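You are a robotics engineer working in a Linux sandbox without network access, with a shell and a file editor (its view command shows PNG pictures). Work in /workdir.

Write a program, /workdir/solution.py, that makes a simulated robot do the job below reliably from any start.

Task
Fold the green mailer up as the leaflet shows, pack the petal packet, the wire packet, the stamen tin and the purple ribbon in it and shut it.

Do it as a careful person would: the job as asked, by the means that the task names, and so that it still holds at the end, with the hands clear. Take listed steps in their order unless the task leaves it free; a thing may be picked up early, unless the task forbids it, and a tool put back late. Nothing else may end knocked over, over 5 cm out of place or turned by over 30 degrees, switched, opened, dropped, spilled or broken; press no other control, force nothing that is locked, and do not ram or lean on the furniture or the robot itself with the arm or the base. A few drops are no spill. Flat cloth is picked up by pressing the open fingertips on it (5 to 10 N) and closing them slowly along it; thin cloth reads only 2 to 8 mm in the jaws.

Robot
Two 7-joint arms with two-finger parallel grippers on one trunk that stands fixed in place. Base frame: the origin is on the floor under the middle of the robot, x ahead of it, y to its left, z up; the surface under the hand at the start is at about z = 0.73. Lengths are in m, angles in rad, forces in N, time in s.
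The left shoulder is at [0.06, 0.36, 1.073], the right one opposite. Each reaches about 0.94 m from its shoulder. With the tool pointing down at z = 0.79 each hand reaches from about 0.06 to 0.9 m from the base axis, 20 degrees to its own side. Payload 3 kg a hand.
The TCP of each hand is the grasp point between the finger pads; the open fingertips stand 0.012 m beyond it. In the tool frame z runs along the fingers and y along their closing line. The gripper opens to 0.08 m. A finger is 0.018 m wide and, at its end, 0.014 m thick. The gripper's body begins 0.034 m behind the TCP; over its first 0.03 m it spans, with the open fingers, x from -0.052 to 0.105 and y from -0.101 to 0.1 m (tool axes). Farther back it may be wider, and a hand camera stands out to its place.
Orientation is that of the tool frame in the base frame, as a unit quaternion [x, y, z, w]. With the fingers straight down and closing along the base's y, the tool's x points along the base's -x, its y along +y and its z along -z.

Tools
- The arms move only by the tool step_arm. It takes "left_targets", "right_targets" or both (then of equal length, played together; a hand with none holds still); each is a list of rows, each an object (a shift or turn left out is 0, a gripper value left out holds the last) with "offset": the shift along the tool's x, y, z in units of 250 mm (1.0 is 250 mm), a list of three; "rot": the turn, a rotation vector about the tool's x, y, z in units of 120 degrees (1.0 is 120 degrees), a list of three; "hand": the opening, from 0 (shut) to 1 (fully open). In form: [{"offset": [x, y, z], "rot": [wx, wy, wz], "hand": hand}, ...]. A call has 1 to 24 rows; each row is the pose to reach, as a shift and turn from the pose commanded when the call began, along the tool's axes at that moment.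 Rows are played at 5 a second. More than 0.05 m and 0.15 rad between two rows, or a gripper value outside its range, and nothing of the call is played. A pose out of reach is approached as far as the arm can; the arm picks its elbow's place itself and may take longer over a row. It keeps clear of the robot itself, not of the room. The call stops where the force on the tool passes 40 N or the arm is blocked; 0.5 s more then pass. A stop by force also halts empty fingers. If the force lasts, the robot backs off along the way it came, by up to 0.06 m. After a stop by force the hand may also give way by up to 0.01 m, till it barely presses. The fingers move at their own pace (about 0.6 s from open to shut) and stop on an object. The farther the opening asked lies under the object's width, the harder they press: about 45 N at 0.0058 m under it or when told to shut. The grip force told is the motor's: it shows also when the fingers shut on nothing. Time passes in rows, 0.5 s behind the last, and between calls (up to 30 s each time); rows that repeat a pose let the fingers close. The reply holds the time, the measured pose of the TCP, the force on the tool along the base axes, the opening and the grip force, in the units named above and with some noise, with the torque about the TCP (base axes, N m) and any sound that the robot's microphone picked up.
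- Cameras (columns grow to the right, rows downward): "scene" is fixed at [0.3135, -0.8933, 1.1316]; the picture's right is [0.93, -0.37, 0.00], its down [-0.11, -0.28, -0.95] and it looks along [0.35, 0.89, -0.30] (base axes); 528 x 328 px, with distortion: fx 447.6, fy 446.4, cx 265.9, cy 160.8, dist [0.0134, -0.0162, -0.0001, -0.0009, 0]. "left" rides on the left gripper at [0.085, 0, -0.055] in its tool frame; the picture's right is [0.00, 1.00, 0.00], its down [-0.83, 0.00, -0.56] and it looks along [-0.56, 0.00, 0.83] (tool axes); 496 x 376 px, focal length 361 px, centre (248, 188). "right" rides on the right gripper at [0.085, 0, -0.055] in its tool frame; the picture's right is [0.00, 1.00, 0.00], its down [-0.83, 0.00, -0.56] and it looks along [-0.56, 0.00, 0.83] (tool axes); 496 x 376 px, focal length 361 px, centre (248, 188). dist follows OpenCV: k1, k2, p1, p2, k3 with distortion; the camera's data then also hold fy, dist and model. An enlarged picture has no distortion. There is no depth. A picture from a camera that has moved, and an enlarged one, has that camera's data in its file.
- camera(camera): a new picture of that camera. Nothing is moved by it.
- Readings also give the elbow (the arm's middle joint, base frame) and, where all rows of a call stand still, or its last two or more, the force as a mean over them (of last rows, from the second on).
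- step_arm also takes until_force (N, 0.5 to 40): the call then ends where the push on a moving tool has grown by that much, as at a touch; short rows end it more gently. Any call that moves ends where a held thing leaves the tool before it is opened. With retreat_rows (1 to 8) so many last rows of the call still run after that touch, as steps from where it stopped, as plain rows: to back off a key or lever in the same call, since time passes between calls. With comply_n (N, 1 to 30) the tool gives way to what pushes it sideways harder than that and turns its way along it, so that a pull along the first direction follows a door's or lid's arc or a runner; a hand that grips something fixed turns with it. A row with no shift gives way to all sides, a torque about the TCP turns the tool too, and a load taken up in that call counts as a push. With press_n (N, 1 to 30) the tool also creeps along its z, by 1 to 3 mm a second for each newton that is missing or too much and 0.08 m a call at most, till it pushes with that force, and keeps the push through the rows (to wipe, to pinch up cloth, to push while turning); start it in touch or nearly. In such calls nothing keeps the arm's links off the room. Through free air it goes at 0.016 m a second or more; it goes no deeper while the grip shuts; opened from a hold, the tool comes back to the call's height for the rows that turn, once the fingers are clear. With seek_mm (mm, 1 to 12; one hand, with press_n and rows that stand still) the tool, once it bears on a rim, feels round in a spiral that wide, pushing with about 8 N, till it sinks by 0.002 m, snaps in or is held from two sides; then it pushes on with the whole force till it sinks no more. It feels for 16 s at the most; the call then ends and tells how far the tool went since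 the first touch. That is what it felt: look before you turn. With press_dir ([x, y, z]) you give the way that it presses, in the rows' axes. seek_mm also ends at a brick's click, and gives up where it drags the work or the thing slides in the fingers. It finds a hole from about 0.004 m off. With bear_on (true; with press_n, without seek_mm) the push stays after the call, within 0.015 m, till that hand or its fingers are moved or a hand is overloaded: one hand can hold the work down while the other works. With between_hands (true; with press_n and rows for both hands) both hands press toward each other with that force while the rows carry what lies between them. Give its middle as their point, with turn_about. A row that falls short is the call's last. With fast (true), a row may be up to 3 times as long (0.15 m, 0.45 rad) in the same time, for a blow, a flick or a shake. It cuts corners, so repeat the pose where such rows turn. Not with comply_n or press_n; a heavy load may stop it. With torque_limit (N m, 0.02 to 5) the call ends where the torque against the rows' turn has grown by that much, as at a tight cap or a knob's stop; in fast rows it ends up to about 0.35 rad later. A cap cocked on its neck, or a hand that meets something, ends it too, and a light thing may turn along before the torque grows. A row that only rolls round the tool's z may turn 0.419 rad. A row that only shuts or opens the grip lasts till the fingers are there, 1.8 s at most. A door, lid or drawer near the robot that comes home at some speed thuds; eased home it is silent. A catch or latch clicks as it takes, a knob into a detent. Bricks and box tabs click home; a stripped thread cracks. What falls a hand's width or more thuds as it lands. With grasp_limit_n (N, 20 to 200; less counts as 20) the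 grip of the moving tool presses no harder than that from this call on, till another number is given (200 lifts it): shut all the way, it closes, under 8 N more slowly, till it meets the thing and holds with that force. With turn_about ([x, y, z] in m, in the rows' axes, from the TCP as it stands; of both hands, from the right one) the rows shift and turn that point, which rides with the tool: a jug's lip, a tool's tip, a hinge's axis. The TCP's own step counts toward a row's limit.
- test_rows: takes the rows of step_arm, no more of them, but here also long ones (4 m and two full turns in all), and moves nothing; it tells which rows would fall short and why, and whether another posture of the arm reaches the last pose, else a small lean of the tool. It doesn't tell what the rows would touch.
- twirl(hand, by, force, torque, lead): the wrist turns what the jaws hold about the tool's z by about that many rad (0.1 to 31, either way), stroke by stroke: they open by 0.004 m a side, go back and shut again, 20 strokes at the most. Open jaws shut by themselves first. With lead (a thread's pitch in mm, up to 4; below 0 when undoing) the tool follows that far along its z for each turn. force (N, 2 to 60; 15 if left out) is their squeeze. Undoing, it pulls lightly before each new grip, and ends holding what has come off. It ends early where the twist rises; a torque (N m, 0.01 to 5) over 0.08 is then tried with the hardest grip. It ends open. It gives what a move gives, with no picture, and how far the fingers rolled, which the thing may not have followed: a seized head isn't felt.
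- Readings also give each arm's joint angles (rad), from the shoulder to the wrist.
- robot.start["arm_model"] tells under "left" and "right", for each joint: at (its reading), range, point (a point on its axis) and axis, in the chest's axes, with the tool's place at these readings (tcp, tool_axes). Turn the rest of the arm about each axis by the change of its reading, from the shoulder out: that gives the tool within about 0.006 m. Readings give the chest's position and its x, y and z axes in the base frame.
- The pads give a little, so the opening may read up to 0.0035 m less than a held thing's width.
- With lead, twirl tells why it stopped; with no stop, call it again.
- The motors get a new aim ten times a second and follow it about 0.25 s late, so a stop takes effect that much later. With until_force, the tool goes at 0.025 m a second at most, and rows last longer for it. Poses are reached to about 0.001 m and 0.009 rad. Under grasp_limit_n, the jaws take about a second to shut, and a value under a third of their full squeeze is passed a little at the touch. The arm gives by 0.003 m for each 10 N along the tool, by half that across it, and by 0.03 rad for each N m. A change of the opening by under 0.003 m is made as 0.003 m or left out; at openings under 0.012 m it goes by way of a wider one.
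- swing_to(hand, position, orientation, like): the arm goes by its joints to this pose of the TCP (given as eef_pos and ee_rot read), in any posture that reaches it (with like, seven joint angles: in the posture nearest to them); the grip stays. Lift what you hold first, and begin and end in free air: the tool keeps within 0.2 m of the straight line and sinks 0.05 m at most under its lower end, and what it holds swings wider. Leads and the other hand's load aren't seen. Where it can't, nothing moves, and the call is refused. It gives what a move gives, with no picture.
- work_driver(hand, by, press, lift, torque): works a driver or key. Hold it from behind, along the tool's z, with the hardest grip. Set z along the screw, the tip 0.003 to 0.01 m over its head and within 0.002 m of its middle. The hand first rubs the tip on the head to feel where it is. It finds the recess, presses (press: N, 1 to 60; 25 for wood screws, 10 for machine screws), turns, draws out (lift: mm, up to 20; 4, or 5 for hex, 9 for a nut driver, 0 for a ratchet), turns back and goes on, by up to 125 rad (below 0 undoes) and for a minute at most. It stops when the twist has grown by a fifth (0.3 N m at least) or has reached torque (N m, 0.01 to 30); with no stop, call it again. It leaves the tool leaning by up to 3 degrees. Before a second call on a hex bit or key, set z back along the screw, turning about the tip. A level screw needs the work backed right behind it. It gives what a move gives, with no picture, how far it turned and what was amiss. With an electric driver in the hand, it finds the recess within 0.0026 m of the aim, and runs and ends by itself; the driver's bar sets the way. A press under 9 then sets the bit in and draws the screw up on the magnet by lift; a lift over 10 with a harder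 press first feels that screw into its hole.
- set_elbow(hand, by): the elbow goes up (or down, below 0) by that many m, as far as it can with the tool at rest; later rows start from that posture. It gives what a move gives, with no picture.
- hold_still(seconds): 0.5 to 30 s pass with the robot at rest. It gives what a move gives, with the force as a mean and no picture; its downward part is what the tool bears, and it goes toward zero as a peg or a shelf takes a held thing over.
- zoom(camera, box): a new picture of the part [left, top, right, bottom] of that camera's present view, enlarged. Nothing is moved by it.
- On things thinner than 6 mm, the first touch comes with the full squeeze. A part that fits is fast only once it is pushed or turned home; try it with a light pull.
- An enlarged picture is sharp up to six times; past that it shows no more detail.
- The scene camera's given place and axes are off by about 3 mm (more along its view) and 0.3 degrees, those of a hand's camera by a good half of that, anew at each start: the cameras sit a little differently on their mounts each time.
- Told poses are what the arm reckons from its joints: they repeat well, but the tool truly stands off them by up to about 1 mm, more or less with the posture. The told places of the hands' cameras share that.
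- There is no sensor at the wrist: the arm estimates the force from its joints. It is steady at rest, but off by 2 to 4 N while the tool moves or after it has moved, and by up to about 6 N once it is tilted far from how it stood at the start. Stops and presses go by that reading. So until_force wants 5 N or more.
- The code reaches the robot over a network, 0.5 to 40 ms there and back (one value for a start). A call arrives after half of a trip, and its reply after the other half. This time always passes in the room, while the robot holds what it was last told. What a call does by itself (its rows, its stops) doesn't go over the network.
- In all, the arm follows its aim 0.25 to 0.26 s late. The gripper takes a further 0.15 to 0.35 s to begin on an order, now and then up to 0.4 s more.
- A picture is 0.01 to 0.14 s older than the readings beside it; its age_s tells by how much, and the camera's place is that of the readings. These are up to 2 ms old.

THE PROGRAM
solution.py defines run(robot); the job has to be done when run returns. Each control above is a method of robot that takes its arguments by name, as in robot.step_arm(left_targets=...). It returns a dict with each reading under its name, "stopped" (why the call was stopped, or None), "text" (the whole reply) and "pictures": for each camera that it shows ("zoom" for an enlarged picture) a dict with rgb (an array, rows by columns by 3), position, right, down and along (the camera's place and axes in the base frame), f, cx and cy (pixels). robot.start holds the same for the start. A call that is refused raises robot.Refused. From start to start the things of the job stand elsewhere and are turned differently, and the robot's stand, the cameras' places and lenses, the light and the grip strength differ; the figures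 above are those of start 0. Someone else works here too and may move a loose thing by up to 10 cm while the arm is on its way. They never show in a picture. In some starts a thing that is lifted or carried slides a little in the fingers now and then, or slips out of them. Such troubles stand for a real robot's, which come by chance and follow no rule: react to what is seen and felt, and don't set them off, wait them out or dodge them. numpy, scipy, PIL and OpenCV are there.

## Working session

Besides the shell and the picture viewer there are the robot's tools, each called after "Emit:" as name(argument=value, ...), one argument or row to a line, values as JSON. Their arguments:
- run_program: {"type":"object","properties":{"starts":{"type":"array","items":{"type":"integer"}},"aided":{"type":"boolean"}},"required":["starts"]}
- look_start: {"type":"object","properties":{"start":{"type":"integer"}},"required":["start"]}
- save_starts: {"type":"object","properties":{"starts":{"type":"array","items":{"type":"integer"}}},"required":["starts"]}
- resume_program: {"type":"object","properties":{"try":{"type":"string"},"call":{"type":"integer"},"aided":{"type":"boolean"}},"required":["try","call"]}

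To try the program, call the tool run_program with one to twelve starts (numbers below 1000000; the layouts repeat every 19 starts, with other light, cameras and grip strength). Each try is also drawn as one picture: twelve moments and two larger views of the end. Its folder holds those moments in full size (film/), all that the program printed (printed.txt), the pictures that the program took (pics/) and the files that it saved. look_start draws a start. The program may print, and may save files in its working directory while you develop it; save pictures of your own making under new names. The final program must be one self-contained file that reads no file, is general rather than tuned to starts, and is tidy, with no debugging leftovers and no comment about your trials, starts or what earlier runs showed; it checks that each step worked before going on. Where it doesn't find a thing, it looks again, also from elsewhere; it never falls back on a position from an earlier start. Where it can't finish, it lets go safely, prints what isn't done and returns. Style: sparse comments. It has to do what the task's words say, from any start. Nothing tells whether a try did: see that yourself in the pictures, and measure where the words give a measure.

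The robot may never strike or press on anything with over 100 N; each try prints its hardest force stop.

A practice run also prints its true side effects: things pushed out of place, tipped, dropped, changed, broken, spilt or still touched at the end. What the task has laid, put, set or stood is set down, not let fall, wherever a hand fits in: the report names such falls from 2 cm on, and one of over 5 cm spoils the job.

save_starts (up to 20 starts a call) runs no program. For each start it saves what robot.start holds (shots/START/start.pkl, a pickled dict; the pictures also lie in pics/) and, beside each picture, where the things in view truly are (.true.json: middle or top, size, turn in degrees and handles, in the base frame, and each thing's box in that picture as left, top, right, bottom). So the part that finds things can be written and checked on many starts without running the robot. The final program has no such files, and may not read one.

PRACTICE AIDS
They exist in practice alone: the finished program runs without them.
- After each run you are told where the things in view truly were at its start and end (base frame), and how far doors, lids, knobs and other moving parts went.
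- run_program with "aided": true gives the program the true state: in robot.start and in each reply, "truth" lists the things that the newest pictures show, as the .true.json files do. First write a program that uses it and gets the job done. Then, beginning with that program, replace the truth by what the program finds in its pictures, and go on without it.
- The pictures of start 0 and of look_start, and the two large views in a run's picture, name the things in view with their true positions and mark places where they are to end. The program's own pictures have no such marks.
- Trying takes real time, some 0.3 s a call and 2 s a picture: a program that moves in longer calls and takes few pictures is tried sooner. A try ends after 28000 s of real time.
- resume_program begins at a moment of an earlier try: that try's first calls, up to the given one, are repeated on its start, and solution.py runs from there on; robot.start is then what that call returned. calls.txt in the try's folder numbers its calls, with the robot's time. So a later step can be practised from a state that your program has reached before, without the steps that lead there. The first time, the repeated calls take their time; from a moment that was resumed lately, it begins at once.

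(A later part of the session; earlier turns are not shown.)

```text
truly, at the end (base frame, m): green mailer right wall top middle [0.512, -0.314, 0.79], turned to 87.6 degrees (shut 90.0, open 0.0); green mailer left wall top middle [0.517, -0.129, 0.789], turned to 93.7 degrees (shut 90.0, open 0.0); green mailer left outer wall middle [0.517, -0.125, 0.761], turned to 89.5 degrees (shut 90.0, open 0.0); green mailer right outer wall middle [0.512, -0.317, 0.761], turned to 89.5 degrees (shut 90.0, open 0.0); green mailer left lid wing middle [0.516, -0.139, 0.768], turned to 95.1 degrees (shut 90.0, open 0.0); green mailer right lid wing middle [0.511, -0.304, 0.768], turned to 94.7 degrees (shut 90.0, open 0.0); green mailer right inner wall middle [0.512, -0.31, 0.761], turned to 91.7 degrees (shut 90.0, open 0.0); green mailer left inner wall middle [0.517, -0.132, 0.761], turned to 85.6 degrees (shut 90.0, open 0.0); green mailer lid middle [0.515, -0.221, 0.789], turned to 89.2 degrees (shut 90.0, open 0.0); parts board middle [0.575, 0.182, 0.733], turned 24.0 degrees; green mailer tuck flap middle [0.46, -0.22, 0.763], turned to 90.4 degrees (shut 90.0, open 0.0); green mailer back wall middle [0.57, -0.223, 0.761], turned to 91.2 degrees (shut 90.0, open 0.0); green mailer front wall middle [0.458, -0.22, 0.76], turned to 89.2 degrees (shut 90.0, open 0.0)
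truly, parts that move: green mailer right outer wall turns from 90 (shut) to 0 (open) degrees: -0 at the start, -0 to 90.2 on the way, 89.5 at the end; green mailer right wall top turns from 90 (shut) to 0 (open) degrees: 0 at the start, 0 to 98 on the way, 87.6 at the end; green mailer right front ear turns from 90 (shut) to 0 (open) degrees: -0 at the start, -17.6 to 147.5 on the way, 89.5 at the end; green mailer right back ear turns from 90 (shut) to 0 (open) degrees: 0 at the start, -69.7 to 154.8 on the way, 89.5 at the end; green mailer right inner wall turns from 90 (shut) to 0 (open) degrees: 0 at the start, 0 to 107.5 on the way, 91.7 at the end; green mailer front wall turns from 90 (shut) to 0 (open) degrees: 0 at the start, -2.6 to 142.7 on the way, 89.2 at the end; green mailer back wall turns from 90 (shut) to 0 (open) degrees: -0 at the start, -0 to 159.5 on the way, 91.2 at the end; green mailer right lid wing turns from 90 (shut) to 0 (open) degrees: 0 at the start, 0 to 160.2 on the way, 94.7 at the end
[324] The mailer is folded, packed and shut.

start 59: the program ran to its end; ended at 689 s after 415 calls; force stops 0; side effects: none; picture: runs/087_start59/film.png
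truly, at the start (base frame, m): green mailer middle [0.447, -0.167, 0.731], turned -120.0 degrees; petal packet middle [0.627, 0.224, 0.745], turned -23.0 degrees; green mailer inside top [0.451, -0.169, 0.733], turned -120.0 degrees; wire packet middle [0.594, 0.145, 0.744], turned -23.0 degrees; stamen tin middle [0.498, 0.278, 0.745], turned -113.0 degrees; purple ribbon middle [0.465, 0.199, 0.745], turned 67.0 degrees; parts board middle [0.556, 0.21, 0.733], turned -113.0 degrees; green mailer left lid wing middle [0.647, -0.16, 0.731], turned to 0.0 degrees (shut 90.0, open 0.0); green mailer left back ear middle [0.578, -0.107, 0.731], turned to 0.0 degrees (shut 90.0, open 0.0); green mailer back wall middle [0.521, -0.209, 0.731], turned to -0.0 degrees (shut 90.0, open 0.0); green mailer lid middle [0.594, -0.251, 0.731], turned to -0.0 degrees (shut 90.0, open 0.0); green mailer left outer wall middle [0.509, -0.058, 0.731], turned to -0.0 degrees (shut 90.0, open 0.0); green mailer left wall top middle [0.525, -0.03, 0.731], turned to 0.0 degrees (shut 90.0, open 0.0); green mailer left inner wall middle [0.541, -0.003, 0.731], turned to 0.0 degrees (shut 90.0, open 0.0); green mailer tuck flap middle [0.664, -0.291, 0.731], turned to -0.0 degrees (shut 90.0, open 0.0); leaflet middle [0.866, -0.183, 0.863], turned -90.0 degrees
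truly, at the end (base frame, m): green mailer middle [0.512, -0.22, 0.731], turned -89.0 degrees; petal packet middle [0.511, -0.271, 0.742], turned 1.0 degrees; green mailer inside top [0.516, -0.22, 0.733], turned -89.0 degrees; wire packet middle [0.513, -0.171, 0.741], turned 0.0 degrees; stamen tin middle [0.528, -0.207, 0.742], turned -102.0 degrees; purple ribbon middle [0.478, -0.128, 0.8], turned 80.0 degrees; green mailer tuck flap middle [0.567, -0.22, 0.925], turned to 0.1 degrees (shut 90.0, open 0.0); green mailer lid middle [0.568, -0.22, 0.844], turned to 1.2 degrees (shut 90.0, open 0.0); green mailer left lid wing middle [0.567, -0.114, 0.845], turned to 0.1 degrees (shut 90.0, open 0.0); green mailer right lid wing middle [0.569, -0.326, 0.845], turned to 0.1 degrees (shut 90.0, open 0.0); green mailer left wall top middle [0.511, -0.128, 0.79], turned to 83.9 degrees (shut 90.0, open 0.0); green mailer front wall middle [0.455, -0.221, 0.76], turned to 89.1 degrees (shut 90.0, open 0.0); green mailer right wall top middle [0.513, -0.313, 0.79], turned to 88.0 degrees (shut 90.0, open 0.0); green mailer left inner wall middle [0.511, -0.131, 0.762], turned to 95.3 degrees (shut 90.0, open 0.0); green mailer left front ear middle [0.479, -0.128, 0.76], turned to 89.5 degrees (shut 90.0, open 0.0); green mailer left outer wall middle [0.511, -0.124, 0.761], turned to 89.5 degrees (shut 90.0, open 0.0)
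truly, parts that move: green mailer left lid wing turns from 90 (shut) to 0 (open) degrees: 0 at the start, 0 to 0.1 on the way, 0.1 at the end; green mailer left back ear turns from 90 (shut) to 0 (open) degrees: 0 at the start, -72.2 to 156.7 on the way, 89.5 at the end; green mailer back wall turns from 90 (shut) to 0 (open) degrees: -0 at the start, -0 to 160.3 on the way, 89.7 at the end; green mailer lid turns from 90 (shut) to 0 (open) degrees: -0 at the start, -4.4 to 3.3 on the way, 1.2 at the end; green mailer left outer wall turns from 90 (shut) to 0 (open) degrees: -0 at the start, -0 to 90 on the way, 89.5 at the end; green mailer left wall top turns from 90 (shut) to 0 (open) degrees: 0 at the start, -0.6 to 98.2 on the way, 83.9 at the end; green mailer left inner wall turns from 90 (shut) to 0 (open) degrees: 0 at the start, 0 to 107.1 on the way, 95.3 at the end; green mailer tuck flap turns from 90 (shut) to 0 (open) degrees: -0 at the start, -0 to 0.1 on the way, 0.1 at the end
[282] trying to pack the purple ribbon: a hand was stopped: stopped in row 11 (left hand): the held thing left the tool; the commanded p
[302] trying to pack the purple ribbon: it is not to be seen
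[320] trying to pack the purple ribbon: it is not to be seen
[338] trying to pack the purple ribbon: it is not to be seen
[356] trying to pack the purple ribbon: it is not to be seen
[374] trying to pack the purple ribbon: it is not to be seen
[392] trying to pack the purple ribbon: it is not to be seen
[410] trying to pack the purple ribbon: it is not to be seen
[415] Stopped (could not pack the purple ribbon). Not done: packing, shutting the lid.
```

```bash
cd /workdir && dev/warn 087 x | cut -c1-700; grep -n -v '^    q' runs/087_start59/log.txt | awk -F'[][]' '$2>=268 && $2<=305 || /^[0-9]*:    >/' | tail -42 | cut -c1-190
```

```text
=== 087_start50 lfw ffw cbw ffw fbw N ht frbe frfe lrs N ht flbe flfe lls N hbtftf ftf flw hbtfrw hbtfrw frw cl N
   pinch_up_front 31 stopped in row 4 (left hand): the force on the tool passed its lim | [31] t=42 trying to lift the front wall: a hand was stopped: stopped in row 4 (left han | [347] t=659 The mailer is folded, packed and shut.
=== 087_start51 lfw ffw cbw ffw fbw N ht frbe frfe lrs N ht flbe flfe lls N hbtftf ftf flw hbtfrw hbtfrw frw cl N
   266: l joint 5, 6 at its end  9 | 267: l joint 5, 6 at its end  10 | 268: l joint 5, 6 at its end  9 | 269:carry l joint 5, 6 at its end  19 | 270:carry l joint 5, 6 at its end  18 | 271:carry l joint 5, 6 at its end  17 | 272:carry l joint 5, 6 at its end  16 | [274] t=512 trying to pack the stamen tin: an arm cannot follow its way | [380] t=718 The mailer is folded, packed and shut.
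=== 087_start52 lfw ffw cbw ffw ffw fbw N ht frbe frfe lrs N ht flbe flfe lls N hbtftf ftf flw hbtfrw hbtfrw frw cl N
   36:overfold_front r joint 4 at its end (1  22 | 77: l the arm would meet the 7 | 78: l the arm would meet the 14 | 79: l the arm would meet the 22 | 80: l the arm would meet the 30 | 81:overfold_front l the arm would meet the 34 | 82:overfold_front l the arm would meet the 37 | 83:overfold_front l the arm would meet the 40 | 84:overfold_front l the arm would meet the 43 | 85:overfold_front l the arm would meet the 23 | 86:overfold_front l the arm would meet the 23 | 87:overfold_front l the arm would meet the 23 | 88:overfold_front l the arm would meet the 23 | [88] t=150 trying to fold the front wall: an arm cannot follow its way | 89:back_off l the arm would meet the 5 | 90:back_off l th
=== 087_start53 lfw ffw cbw ffw fbw N ht frbe frfe lrs N ht flbe flfe lls N hbtftf ftf flw hbtfrw hbtfrw frw cl N
   [158]look 101/124 (0.7,-0.3,0.0) | [320] t=622 The mailer is folded, packed and shut.
=== 087_start54 lfw lfw ffw cbw ffw fbw N ht frbe frfe lrs N ht flbe flfe lls N hbtftf ftf flw hbtfrw hbtfrw frw cl N
   pinch_up_front 27 stopped in row 1 (right hand): the force on the tool passed its li | [27] t=33 trying to lift the front wall: a hand was stopped: stopped in row 1 (right ha | [296]look 91/93 (-3.0,0.8,-0.4) | [336] t=642 The mailer is folded, packed and shut.
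=== 087_start55 lfw ffw cbw ffw fbw N ht frbe frfe lrs N ht flbe flfe lls N hbtftf ftf flw hbtfrw hbtfrw frw cl N
   [364] t=688 The mailer is folded, packed and shut.
=== 087_start56 lfw lfw ffw cbw ffw fbw N ht frbe frfe lrs N ht flbe flfe lls N hbtftf ftf flw hbtfrw hbtfrw frw cl N
   [344] t=669 The mailer is folded, packed and shut.
=== 087_start57 lfw ffw cbw ffw fbw N ht frbe frfe lrs N ht flbe flfe lls N hbtftf ftf flw hbtfrw hbtfrw frw cl N
   [341] t=655 The mailer is folded, packed and shut.
=== 087_start58 lfw ffw cbw ffw fbw N ht frbe frfe lrs N ht flbe flfe lls N hbtftf ftf flw hbtfrw hbtfrw frw cl N
   [324] t=628 The mailer is folded, packed and shut.
=== 087_start59 lfw lfw ffw cbw ffw fbw N ht frbe frfe lrs N ht flbe flfe lls N
   carry 282 stopped in row 11 (left hand): the held thing left the tool; the  | [282] t=517 trying to pack the purple ribbon: a hand was stopped: stopped in row 11 (le | [302] t=543 trying to pack the purple ribbon: it is not to be seen | [320] t=566 trying to pack the purple ribbon: it is not to be seen | [338] t=589 trying to pack the purple ribbon: it is not to be seen | [356] t=612 trying to pack the purple ribbon: it is not to be seen | [374] t=635 trying to pack the purple ribbon: it is not to be seen | [392] t=658 trying to pack the purple ribbon: it is not to be seen | [410] t=681 trying to pack the purple ribbon: it is not to be seen | [415] t=688 Stopped (could not pack the purple
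141:    > 147 stopped in row 4 (right hand): the held thing left the tool; the commanded pose is now the measured one
143:    > 149 heard: click, click
145:    > 150 stopped in row 5 (right hand): the held thing left the tool; the commanded pose is now the measured one
200:    > 192 stopped in row 5 (left hand): the held thing left the tool; the commanded pose is now the measured one
201:    > 193 heard: click, click
275:[268] SIGHT 36 purple ribbon None
277:[270] SIGHT 37 purple ribbon [467.0, 199.0, 742.0] yaw -7 m0.3 h18 err[2.1, 0.2, -3.2]
279:[272]   close_in_on t=506 L[1,0,1] off(-0.2,2.2,0.1) 
280:[273] SIGHT 38 purple ribbon [466.0, 200.0, 745.0] yaw 0 m0.1 h18 err[1.4, 0.6, -0.0]
281:[274]   put_in t=507 L[1,0,0] off(-0.2,2.2,0.1) 
282:[275]   lower t=508 L[0,1,1] off(-0.2,2.2,0.1) 
283:[277]   put_in t=510 L[1,1,1]w39.2/24N off(-0.2,2.2,0.1) 
284:[278]   carry t=512 L[1,0,-1]w39.2/25N off(-0.2,2.2,0.1) 
285:[279]   carry t=513 L[0,2,-1]w39.2/25N off(-0.1,2.0,0.2) 
287:[281] LOOK 39 176/186 (512,-222,0.5)  err(0.1,-1.9,-0.2) lt:88/84
288:    > 282 stopped in row 11 (left hand): the held thing left the tool; the commanded pose is now the measured one
289:[282]   carry t=517 L[1,0,1] off(-0.1,1.8,0.1) 
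290:!! [282] t=517 trying to pack the purple ribbon: a hand was stopped: stopped in row 11 (left hand): the held thing left the tool; the commanded pose is now the
291:[283]   back_off t=518 L[0,-1,-1] off(-0.1,1.8,0.1) 
292:[284]   back_off t=520 L[-1,0,0] off(-0.1,1.9,0.2) 
294:[287] LOOK 40 315/364 (512,-221,0.5) lid=4 err(0.2,-0.8,-0.1) lt:88/84
296:[289] MISSING ['pr'] pp[-2, -51, 12] t0 y0  wp[1, 49, 11] t0 y0  st[16, 13, 12] t0 y-102
299:[292] SIGHT 41 purple ribbon None
301:[294] SIGHT 42 purple ribbon None
303:[296] SIGHT 43 purple ribbon None
305:[298] SIGHT 44 purple ribbon None
307:[300] SIGHT 45 purple ribbon None
309:[302] SIGHT 46 purple ribbon None
310:!! [302] t=543 trying to pack the purple ribbon: it is not to be seen
312:[305] LOOK 47 319/357 (512,-221,0.5)  err(0.1,-0.7,-0.1) lt:88/84
```

View /workdir/runs/087_start59/film.png

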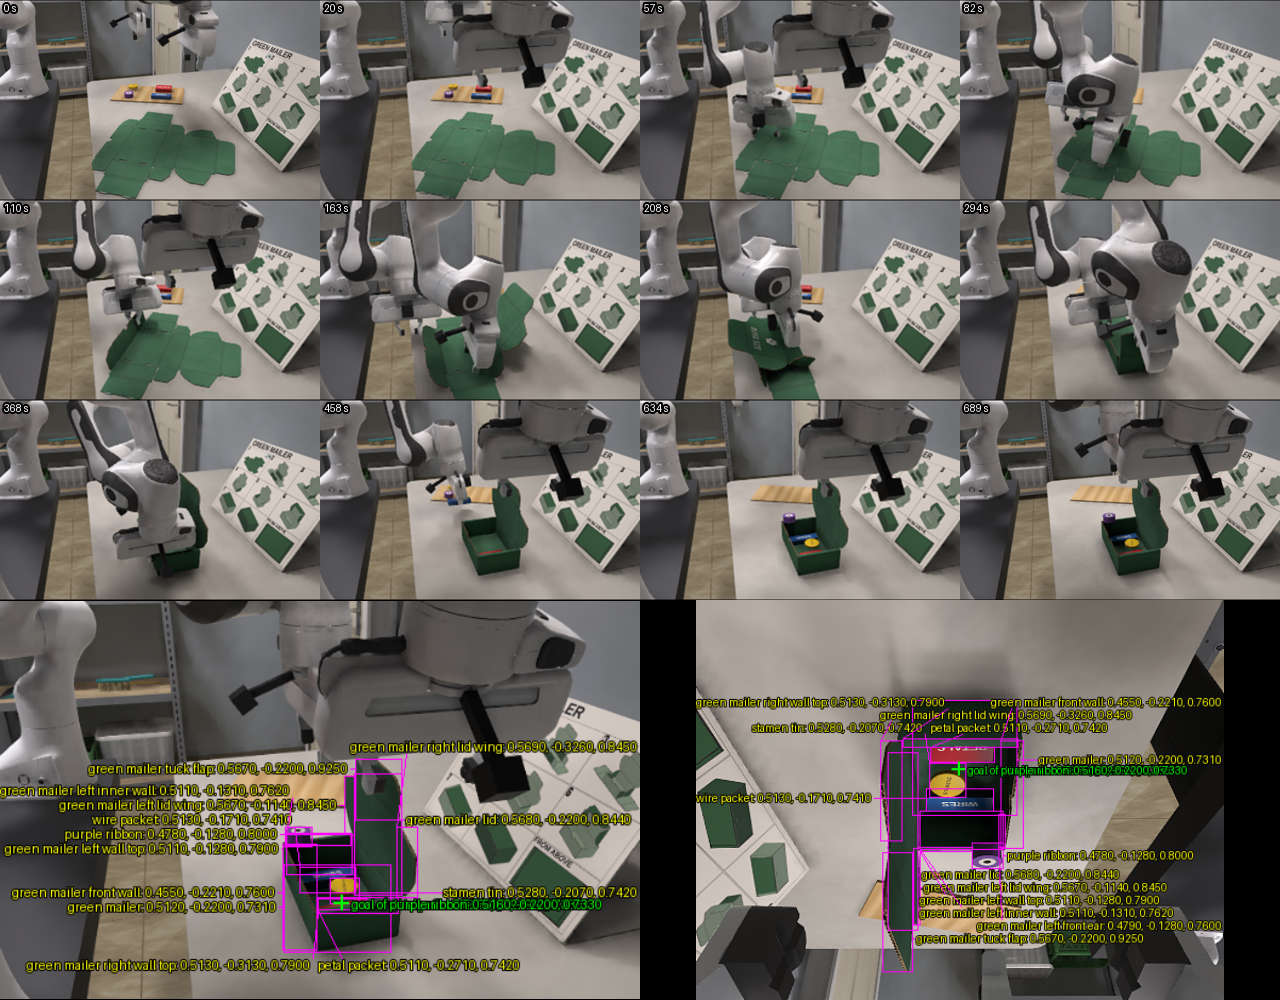

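```bash
cd /workdir && for f in runs/0[78]*/log.txt; do grep -A14 -E '^!!.*pack.*(held thing|slipped|not in the jaws)' $f | grep -E '^!!|MISSING|SIGHT.*yaw' | cut -c1-150 | sed "s#^#$(basename $(dirname $f)) #" | head -4; done | sed 's/a hand was stopped: stopped in//; s/trying to pack the//' | cut -c1-150 | tail -50; ls -d runs/0[78]* | wc -l
```

```text
081_start22 !! [255] t=475  stamen tin:  row 4 (left hand): the held thing left the tool; the commanded pose is no
081_start22 [263] MISSING ['st', 'pr'] pp[-1, -50, 12] t0 y0  wp[0, 51, 11] t0 y0
081_start22 [265] SIGHT 36 stamen tin [508.0, -18.0, 742.0] yaw -2 m1.1 h18 err[-1.5, 0.3, 3.0]
081_start22 [267] SIGHT 37 stamen tin [509.0, -17.0, 739.0] yaw -11 m0.8 h18 err[-0.4, 1.0, 0.0]
081_start24 !! [269] t=504  wire packet:  row 3 (left hand): the held thing left the tool; the commanded pose is n
081_start24 [277] MISSING ['wp', 'st', 'pr'] pp[-3, -45, 12] t0 y0
081_start24 [279] SIGHT 35 wire packet [494.0, 186.0, 739.0] yaw 86 m0.7 h17 err[0.5, -1.5, -5.5]
081_start24 [281] SIGHT 36 wire packet [492.0, 187.0, 744.0] yaw 86 m0.2 h17 err[-2.0, -0.1, 0.4]
081_start32 !! [414] t=708  purple ribbon:  row 6 (left hand): the held thing left the tool; the commanded pose is
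081_start32 [422] MISSING ['pp', 'st', 'pr'] wp[2, 54, 11] t0 y180
081_start32 [426] SIGHT 83 purple ribbon [482.0, -27.0, 741.0] yaw 7 m0.6 h18 err[-1.4, 2.5, 2.2]
081_start32 [428] SIGHT 84 purple ribbon [482.0, -29.0, 740.0] yaw -7 m0.1 h18 err[-0.6, 1.1, 0.8]
083_start32 !! [237] t=459  wire packet:  row 9 (left hand): the held thing left the tool; the commanded pose is n
083_start32 [245] MISSING ['wp', 'st', 'pr'] pp[-1, -48, 12] t0 y-179
083_start32 [248] SIGHT 34 wire packet [488.0, 174.0, 739.0] yaw -37 m0.9 h17 err[-3.8, -0.5, -17.5]
083_start34 !! [252] t=467  petal packet:  row 3 (left hand): the held thing left the tool; the commanded pose is 
083_start34 [259] MISSING ['pp', 'wp', 'st', 'pr']
083_start34 [261] SIGHT 32 petal packet [676.0, 202.0, 745.0] yaw -16 m0.5 h18 err[2.5, 1.3, -0.0]
083_start34 [264] SIGHT 33 petal packet [675.0, 202.0, 745.0] yaw -16 m0.9 h18 err[1.0, 0.5, -0.0]
083_start37 !! [300] t=557  petal packet:  row 15 (left hand): the held thing left the tool; the commanded pose is
083_start37 [308] MISSING ['pp', 'wp', 'st', 'pr']
083_start37 [311] SIGHT 34 petal packet [489.0, 65.0, 739.0] yaw -7 m0.8 h18 err[-0.4, -0.1, 0.0]
083_start37 [315] SIGHT 35 petal packet [488.0, 64.0, 740.0] yaw -6 m0.2 h18 err[-1.1, -0.9, 0.9]
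087_start59 !! [282] t=517  purple ribbon:  row 11 (left hand): the held thing left the tool; the commanded pose i
087_start59 [289] MISSING ['pr'] pp[-2, -51, 12] t0 y0  wp[1, 49, 11] t0 y0  st[16, 13, 12] t0 y-102
81
```

```bash
cd /workdir && awk '/^\[25[4-9]\]/,/^\[284\]/' runs/087_start51/log.txt | cut -c1-170 | head -40; echo; awk '/^\[34\]/,/^\[39\]/' runs/087_start52/log.txt | cut -c1-200 | head; awk '/^\[7[0-6]\]/,/^\[97\]/' runs/087_start52/log.txt | cut -c1-230 | grep -v '^    > 8' | head -30
```

```text
[256]   close_in_on t=493 L[0,1,0] off(0.5,0.6,-0.2) 
[257] SIGHT 35 stamen tin [379.0, 207.0, 745.0] yaw -1 m0.3 h18 err[-0.9, 0.9, -0.5]
    twisted left[0.9, 0.3, -0.3, 2.6, 2.6, 0.1, -2.4]
[258]   put_in t=494 L[-1,1,-1] off(0.2,0.6,-0.0) 
    twisted left[0.9, 0.4, -0.3, 2.5, 2.6, 0.1, -2.4]
[259]   lower t=496 L[0,1,1] off(0.2,0.6,-0.0) 
    twisted left[0.9, 0.4, -0.3, 2.5, 2.6, 0.1, -2.4]
[261]   put_in t=498 L[0,1,1]w41.4/31N off(0.2,0.6,-0.0) 
    twisted left[0.9, 0.3, -0.2, 2.6, 2.5, 0.0, -2.3]
[262]   carry t=499 L[-1,1,0]w41.4/31N off(0.2,0.6,-0.0) 
    twisted left[0.8, 0.7, 0.0, 1.8, 2.6, -0.5, -1.9]
[263]   carry t=501 L[0,3,0]w41.4/31N off(0.4,0.2,0.1) 
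    q r[-0.3,-0.2,0.0,2.4,0.3,1.1,-2.1]e(-0.5,0.4,0.2|0.18)
[265] LOOK 36 180/194 (511,-219,-0.1)  err(-0.2,-0.2,-0.1) 
    twisted left[0.9, 0.7, -0.1, 1.6, 2.9, -0.6, -2.1]
    > 266 left hand out of reach, approached as far as the arm can: row 3 (row 3: joint 5, 6 at its end (1 is at the shoulder); short by 0.009 m and 0.0 rad)
    twisted left[0.9, 0.7, -0.1, 1.6, 2.8, -0.6, -2.0]
    > 267 left hand out of reach, approached as far as the arm can: row 1 (row 1: joint 5, 6 at its end (1 is at the shoulder); short by 0.01 m and 0.017 rad)
    twisted left[0.9, 0.7, -0.1, 1.6, 2.8, -0.6, -2.0]
    > 268 left hand out of reach, approached as far as the arm can: row 1 (row 1: joint 5, 6 at its end (1 is at the shoulder); short by 0.009 m and 0.017 rad)
    twisted left[0.9, 0.7, -0.1, 1.6, 2.8, -0.6, -2.0]
    > 269 left hand out of reach, approached as far as the arm can: row 1 (row 1: joint 5, 6 at its end (1 is at the shoulder); short by 0.019 m and 0.017 rad)
    twisted left[0.9, 0.7, -0.1, 1.6, 2.8, -0.6, -2.0]
    > 270 left hand out of reach, approached as far as the arm can: row 1 (row 1: joint 5, 6 at its end (1 is at the shoulder); short by 0.018 m and 0.017 rad)
    twisted left[0.9, 0.7, -0.1, 1.6, 2.8, -0.6, -2.0]
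    > 271 left hand out of reach, approached as far as the arm can: row 1 (row 1: joint 5, 6 at its end (1 is at the shoulder); short by 0.017 m and 0.017 rad)
    twisted left[0.9, 0.7, -0.1, 1.6, 2.8, -0.6, -2.0]
    > 272 left hand out of reach, approached as far as the arm can: row 1 (row 1: joint 5, 6 at its end (1 is at the shoulder); short by 0.016 m and 0.017 rad)
[272]   carry t=508 L[-2,2,0]w41.4/32N off(0.3,0.2,0.2) 
    twisted left[0.8, 0.3, -0.2, 2.6, 2.6, 0.0, -2.4]
[273]   put_in t=510 L[-1,2,0]w41.4/31N off(0.1,0.6,0.1) 
    twisted left[0.9, 0.4, -0.3, 2.5, 2.6, 0.1, -2.4]
[274]   lower t=512 L[0,1,1]w41.4/32N off(0.1,0.6,0.1) 
!! [274] t=512 trying to pack the stamen tin: an arm cannot follow its way
    twisted left[0.9, 0.4, -0.3, 2.6, 2.6, 0.1, -2.3]
[275]   back_off t=513 L[0,2,-1] off(0.1,0.6,0.1) 
    twisted left[0.9, 0.2, -0.2, 2.6, 2.5, -0.0, -2.3]
[276]   back_off t=514 L[0,0,0] off(0.1,0.6,0.1) 
    q l[-0.1,0.0,0.7,2.2,0.3,0.8,-1.2]e(0.3,0.8,0.4|0.08) r[-0.3,-0.2,0.0,2.4,0.3,1.1,-2.1]e(-0.5,-0.2,0.1|0.18)
    swung left[-0.1, 0.0, 0.7, 2.2, 0.3, 0.8, -1.2]e(-0.1,-0.1,0.3|0.08)

[70] LOOK 13 446/478 (396,-236,-0.3) front=37 back=51 lfe=-5 err(0.4,0.4,0.0) 
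== [70] t=129 fold the front wall
[71]   overfold_front t=132 L[1,-3,2] off(-0.5,-0.5,-0.0) 
[72]   pin t=136 L[1,0,2] R[1,1,2] off(-0.5,-0.4,0.1) 
    twisted right[-2.0, -0.6, 2.4, 2.6, 1.0, 0.5, -0.5]
[73]   pin t=137 L[1,-1,1] R[1,-1,3] off(-0.5,-0.4,0.1) 
    twisted right[-2.0, -0.6, 2.4, 2.6, 1.0, 0.5, -0.6]
[74]   press t=138 L[2,-1,1] R[0,-1,16] off(-0.5,-0.6,0.1) 
    twisted right[-2.0, -0.6, 2.4, 2.6, 1.1, 0.5, -0.6]
[75]   press t=139 L[2,-1,1] R[0,-1,22] off(-0.5,-0.6,0.1) 
[76]   overfold_front t=140 L[1,-2,2] R[0,-1,22] off(-0.5,-0.6,0.1) 
    > 77 left hand out of reach, approached as far as the arm can: row 8 (row 8: the arm would meet the other arm; short by 0.007 m and 0.0 rad)
    > 78 left hand out of reach, approached as far as the arm can: row 1 (row 1: the arm would meet the other arm; short by 0.014 m and 0.0 rad)
    > 79 left hand out of reach, approached as far as the arm can: row 1 (row 1: the arm would meet the other arm; short by 0.022 m and 0.0 rad)
[88]   overfold_front t=150 L[-3,-3,2] R[1,-1,22] off(0.4,-0.6,-0.3) front=84
!! [88] t=150 trying to fold the front wall: an arm cannot follow its way
    > 90 left hand out of reach, approached as far as the arm can: row 1 (row 1: the arm would meet the other arm; short by 0.006 m and 0.0 rad)
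    > 91 left hand out of reach, approached as far as the arm can: row 1 (row 1: the arm would meet the other arm; short by 0.006 m and 0.0 rad)
    > 92 left hand out of reach, approached as far as the arm can: row 1 (row 1: the arm would meet the other arm; short by 0.006 m and 0.0 rad)
[92]   back_off t=154 L[-4,-3,2] R[1,-1,22] off(0.5,-0.6,-0.4) front=93
    > 93 left hand out of reach, approached as far as the arm can: row 1 (row 1: the arm would meet the other arm; short by 0.02 m and 0.0 rad)
    > 94 left hand out of reach, approached as far as the arm can: row 1 (row 1: the arm would meet the other arm; short by 0.02 m and 0.0 rad)
    > 95 left hand out of reach, approached as far as the arm can: row 1 (row 1: the arm would meet the other arm; short by 0.02 m and 0.0 rad)
    > 96 left hand out of reach, approached as far as the arm can: row 1 (row 1: the arm would meet the other arm; short by 0.02 m and 0.0 rad)
    > 97 left hand out of reach, approached as far as the arm can: row 1 (row 1: the arm would meet the other arm; short by 0.02 m and 0.0 rad)
[97]   back_off t=157 L[-4,-3,2] R[1,-1,21] off(0.5,-0.6,-0.4) 
```

```bash
cd /workdir && grep -n '^==' runs/087_start57/log.txt | sed -n 10,17p; ls runs/087_start57/state*; grep -E 'LOOK|SIGHT' runs/087_start57/log.txt | sed -n 22,27p | cut -c1-120; sed -n 1,99p dev/geo.py | head -60
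```

```text
118:== [123] t=250 lock the right side
145:== [148] t=295 None
150:== [153] t=300 hold the tray
159:== [158] t=306 fold the left back ear
172:== [166] t=331 fold the left front ear
178:== [172] t=350 lock the left side
213:== [199] t=396 None
301:== [291] t=528 hold the box to fold the tuck flap
runs/087_start57/state018.pkl
runs/087_start57/state034.pkl
runs/087_start57/state048.pkl
runs/087_start57/state068.pkl
runs/087_start57/state081.pkl
runs/087_start57/state103.pkl
runs/087_start57/state109.pkl
runs/087_start57/state117.pkl
runs/087_start57/state123.pkl
runs/087_start57/state148.pkl
runs/087_start57/state153.pkl
runs/087_start57/state158.pkl
runs/087_start57/state166.pkl
runs/087_start57/state172.pkl
runs/087_start57/state199.pkl
runs/087_start57/state291.pkl
runs/087_start57/state295.pkl
runs/087_start57/state302.pkl
runs/087_start57/state310.pkl
runs/087_start57/state315.pkl
runs/087_start57/state321.pkl
runs/087_start57/state329.pkl
runs/087_start57/state341.pkl
[166] LOOK 22 128/151 (510,-219,-0.1) lbe=87 err(0.1,-0.3,-0.0) 
[172] LOOK 23 143/170 (510,-218,0.1) lfe=86 err(0.2,0.4,0.2) 
[199] LOOK 24 113/122 (510,-218,0.1) lo=90 err(0.2,0.5,-0.1) 
[205] LOOK 25 336/363 (510,-218,0.1)  err(0.4,0.8,-0.2) 
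[208] SIGHT 26 petal packet [673.0, 238.0, 742.0] yaw 120 m0.5 h18 err[3.0, 0.8, -2.9]
[211] SIGHT 27 petal packet [670.0, 238.0, 745.0] yaw 120 m0.2 h18 err[-0.2, 1.5, -0.0]
import numpy as np, cv2
from scipy.spatial.transform import Rotation as Rot
D=np.pi/180
def mirror(P): return [(u,-v) for u,v in P]
def flip(P): return [(-u,v) for u,v in P]
EAR=[(59.5,92.5),(112,92.5),(111,119),(96.5,145),(64,145),(59.5,140)]
WING=[(117.5,84.5),(217.5,84.5),(200.5,133.5),(164,133.5),(143,121),(127,108),(119,95)]
PAN={'base':(None,None,None,[(-56.5,-95.5),(56.5,-95.5),(56.5,95.5),(-56.5,95.5)]),
 'front':('base',(-56.5,0),(-1,0),[(-114.5,-93),(-56.5,-93),(-56.5,93),(-114.5,93)]),
 'back':('base',(56.5,0),(1,0),[(114.5,-93),(56.5,-93),(56.5,93),(114.5,93)]),
 'lid':('back',(114.5,0),(1,0),[(114.5,-85),(224,-85),(224,85),(114.5,85)]),
 'tuck':('lid',(224,0),(1,0),[(224,-80),(254,-80),(270,-74),(276,-58),(276,58),(270,74),(254,80),(224,80)])}
for s,n in((1,'l'),(-1,'r')):
    m=(lambda P:P) if s>0 else mirror
    PAN[n+'fe']=('front',(0,92.5*s),(0,s),m(flip(EAR))); PAN[n+'be']=('back',(0,92.5*s),(0,s),m(EAR))
    PAN[n+'wing']=('lid',(0,84.5*s),(0,s),m(WING))
    PAN[n+'out']=('base',(0,96*s),(0,s),m([(-58,96),(58,96),(58,154),(-58,154)]))
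    PAN[n+'top']=(n+'out',(0,154*s),(0,s),m([(-54,154),(54,154),(54,160.5),(-54,160.5)]))
    PAN[n+'in']=(n+'top',(0,160.5*s),(0,s),m([(-54,160.5),(54,160.5),(50.5,217),(40,220),(-40,220),(-50.5,217)]))
def frames(ang):
    T={}
    for n,(par,h,d,P) in PAN.items():
        if par is None: T[n]=(np.eye(3),np.array([0,0,1.5])); continue
        R0,t0=T[par]; ax=np.cross([*d,0],[0,0,1.]); R=Rot.from_rotvec(ax*ang.get(n,0)*D).as_matrix(); h=np.array([*h,0.])
        T[n]=(R0@R,t0+R0@(h-R@h))
    return T
def polyd(Q,P):
    P=np.array(P,float); d=np.full(len(Q),1e9); ins=np.zeros(len(Q),bool)
    for a,b in zip(P,np.roll(P,-1,0)):
        e=b-a; t=np.clip((Q-a)@e/(e@e),0,1); d=np.minimum(d,np.hypot(*(Q-a-t[:,None]*e).T))
        if e[1]: ins^=((a[1]>Q[:,1])!=(b[1]>Q[:,1]))&(Q[:,0]<a[0]+(Q[:,1]-a[1])*e[0]/e[1])
    return np.where(ins,-d,d)
def loft(secs,st=3):
    out=[]
    for (z0,*a),(z1,*b) in zip(secs,secs[1:]):
        for t in np.linspace(0,1,int(abs(z1-z0)/st)+2):
            x0,x1,y0,y1=np.array(a)*(1-t)+np.array(b)*t; z=z0+(z1-z0)*t
            xs=np.linspace(x0,x1,int((x1-x0)/st)+2); ys=np.linspace(y0,y1,int((y1-y0)/st)+2)
            X,Y=np.meshgrid(xs,ys); m=np.ones(X.shape,bool)
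            if 0<t<1: m[1:-1,1:-1]=False
            out.append(np.c_[X[m],Y[m],np.full(m.sum(),z)])
    return np.vstack(out)
def cyl(a,b,r,st=6):
    a,b=np.array(a,float),np.array(b,float); d=b-a; L=np.linalg.norm(d); d/=L
    x=np.cross(d,[.3,.5,.8]); x/=np.linalg.norm(x); y=np.cross(d,x); t=np.linspace(0,2*np.pi,int(6.28*r/st)+4)
    return np.vstack([a+d*s+r*(np.cos(t)[:,None]*x+np.sin(t)[:,None]*y) for s in np.linspace(0,L,int(L/st)+2)])
FIXED={'body':loft([(-34,-19,19,-98,98),(-42,-22,22,-101,101),(-105,-29,29,-96,96)],4),'box':loft([(-45,-52,-29,-22,22),(-81,-52,-29,-22,22)]),
 'cam':np.vstack([loft([(-50,92,100,-13,13),(-65,75,110,-13,13),(-82,86,94,-13,13)]),cyl((28,0,-93),(80,0,-73),6,3)]),'wrist':cyl((0,0,-105),(0,0,-270),50),'bulge':loft([(-107,-24,24,-92,-40),(-160,-24,24,-88,-40)],4)}
_h={}
def hand(w):
    w=round(w)
    if w not in _h:
        t=loft([(12,-6,6,0,13),(8,-9,9,0,13),(-5,-9,9,0,13)],2); f=loft([(-5.5,-9,9,6,15),(-22,-10.5,10.5,11,24.5),(-34,-10.5,10.5,11,24.5)],2)
        o=np.array([0,w/2,0]); m=np.array([1,-1,1])
        _h[w]=dict(FIXED,**{'tip+':t+o,'tip-':(t+o)*m,'fl+':f+o,'fl-':(f+o)*m})
    return _h[w]
MIRRORED=[False]
def cloud(pose):
    p,R,w=pose; return {k:(v*(1,-1,1) if MIRRORED[0] or R[0,1]>.5 and p[1]>0 else v)@R.T+p for k,v in hand(w).items()}
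def clear(pose,ang,other=None,lim=6):
```

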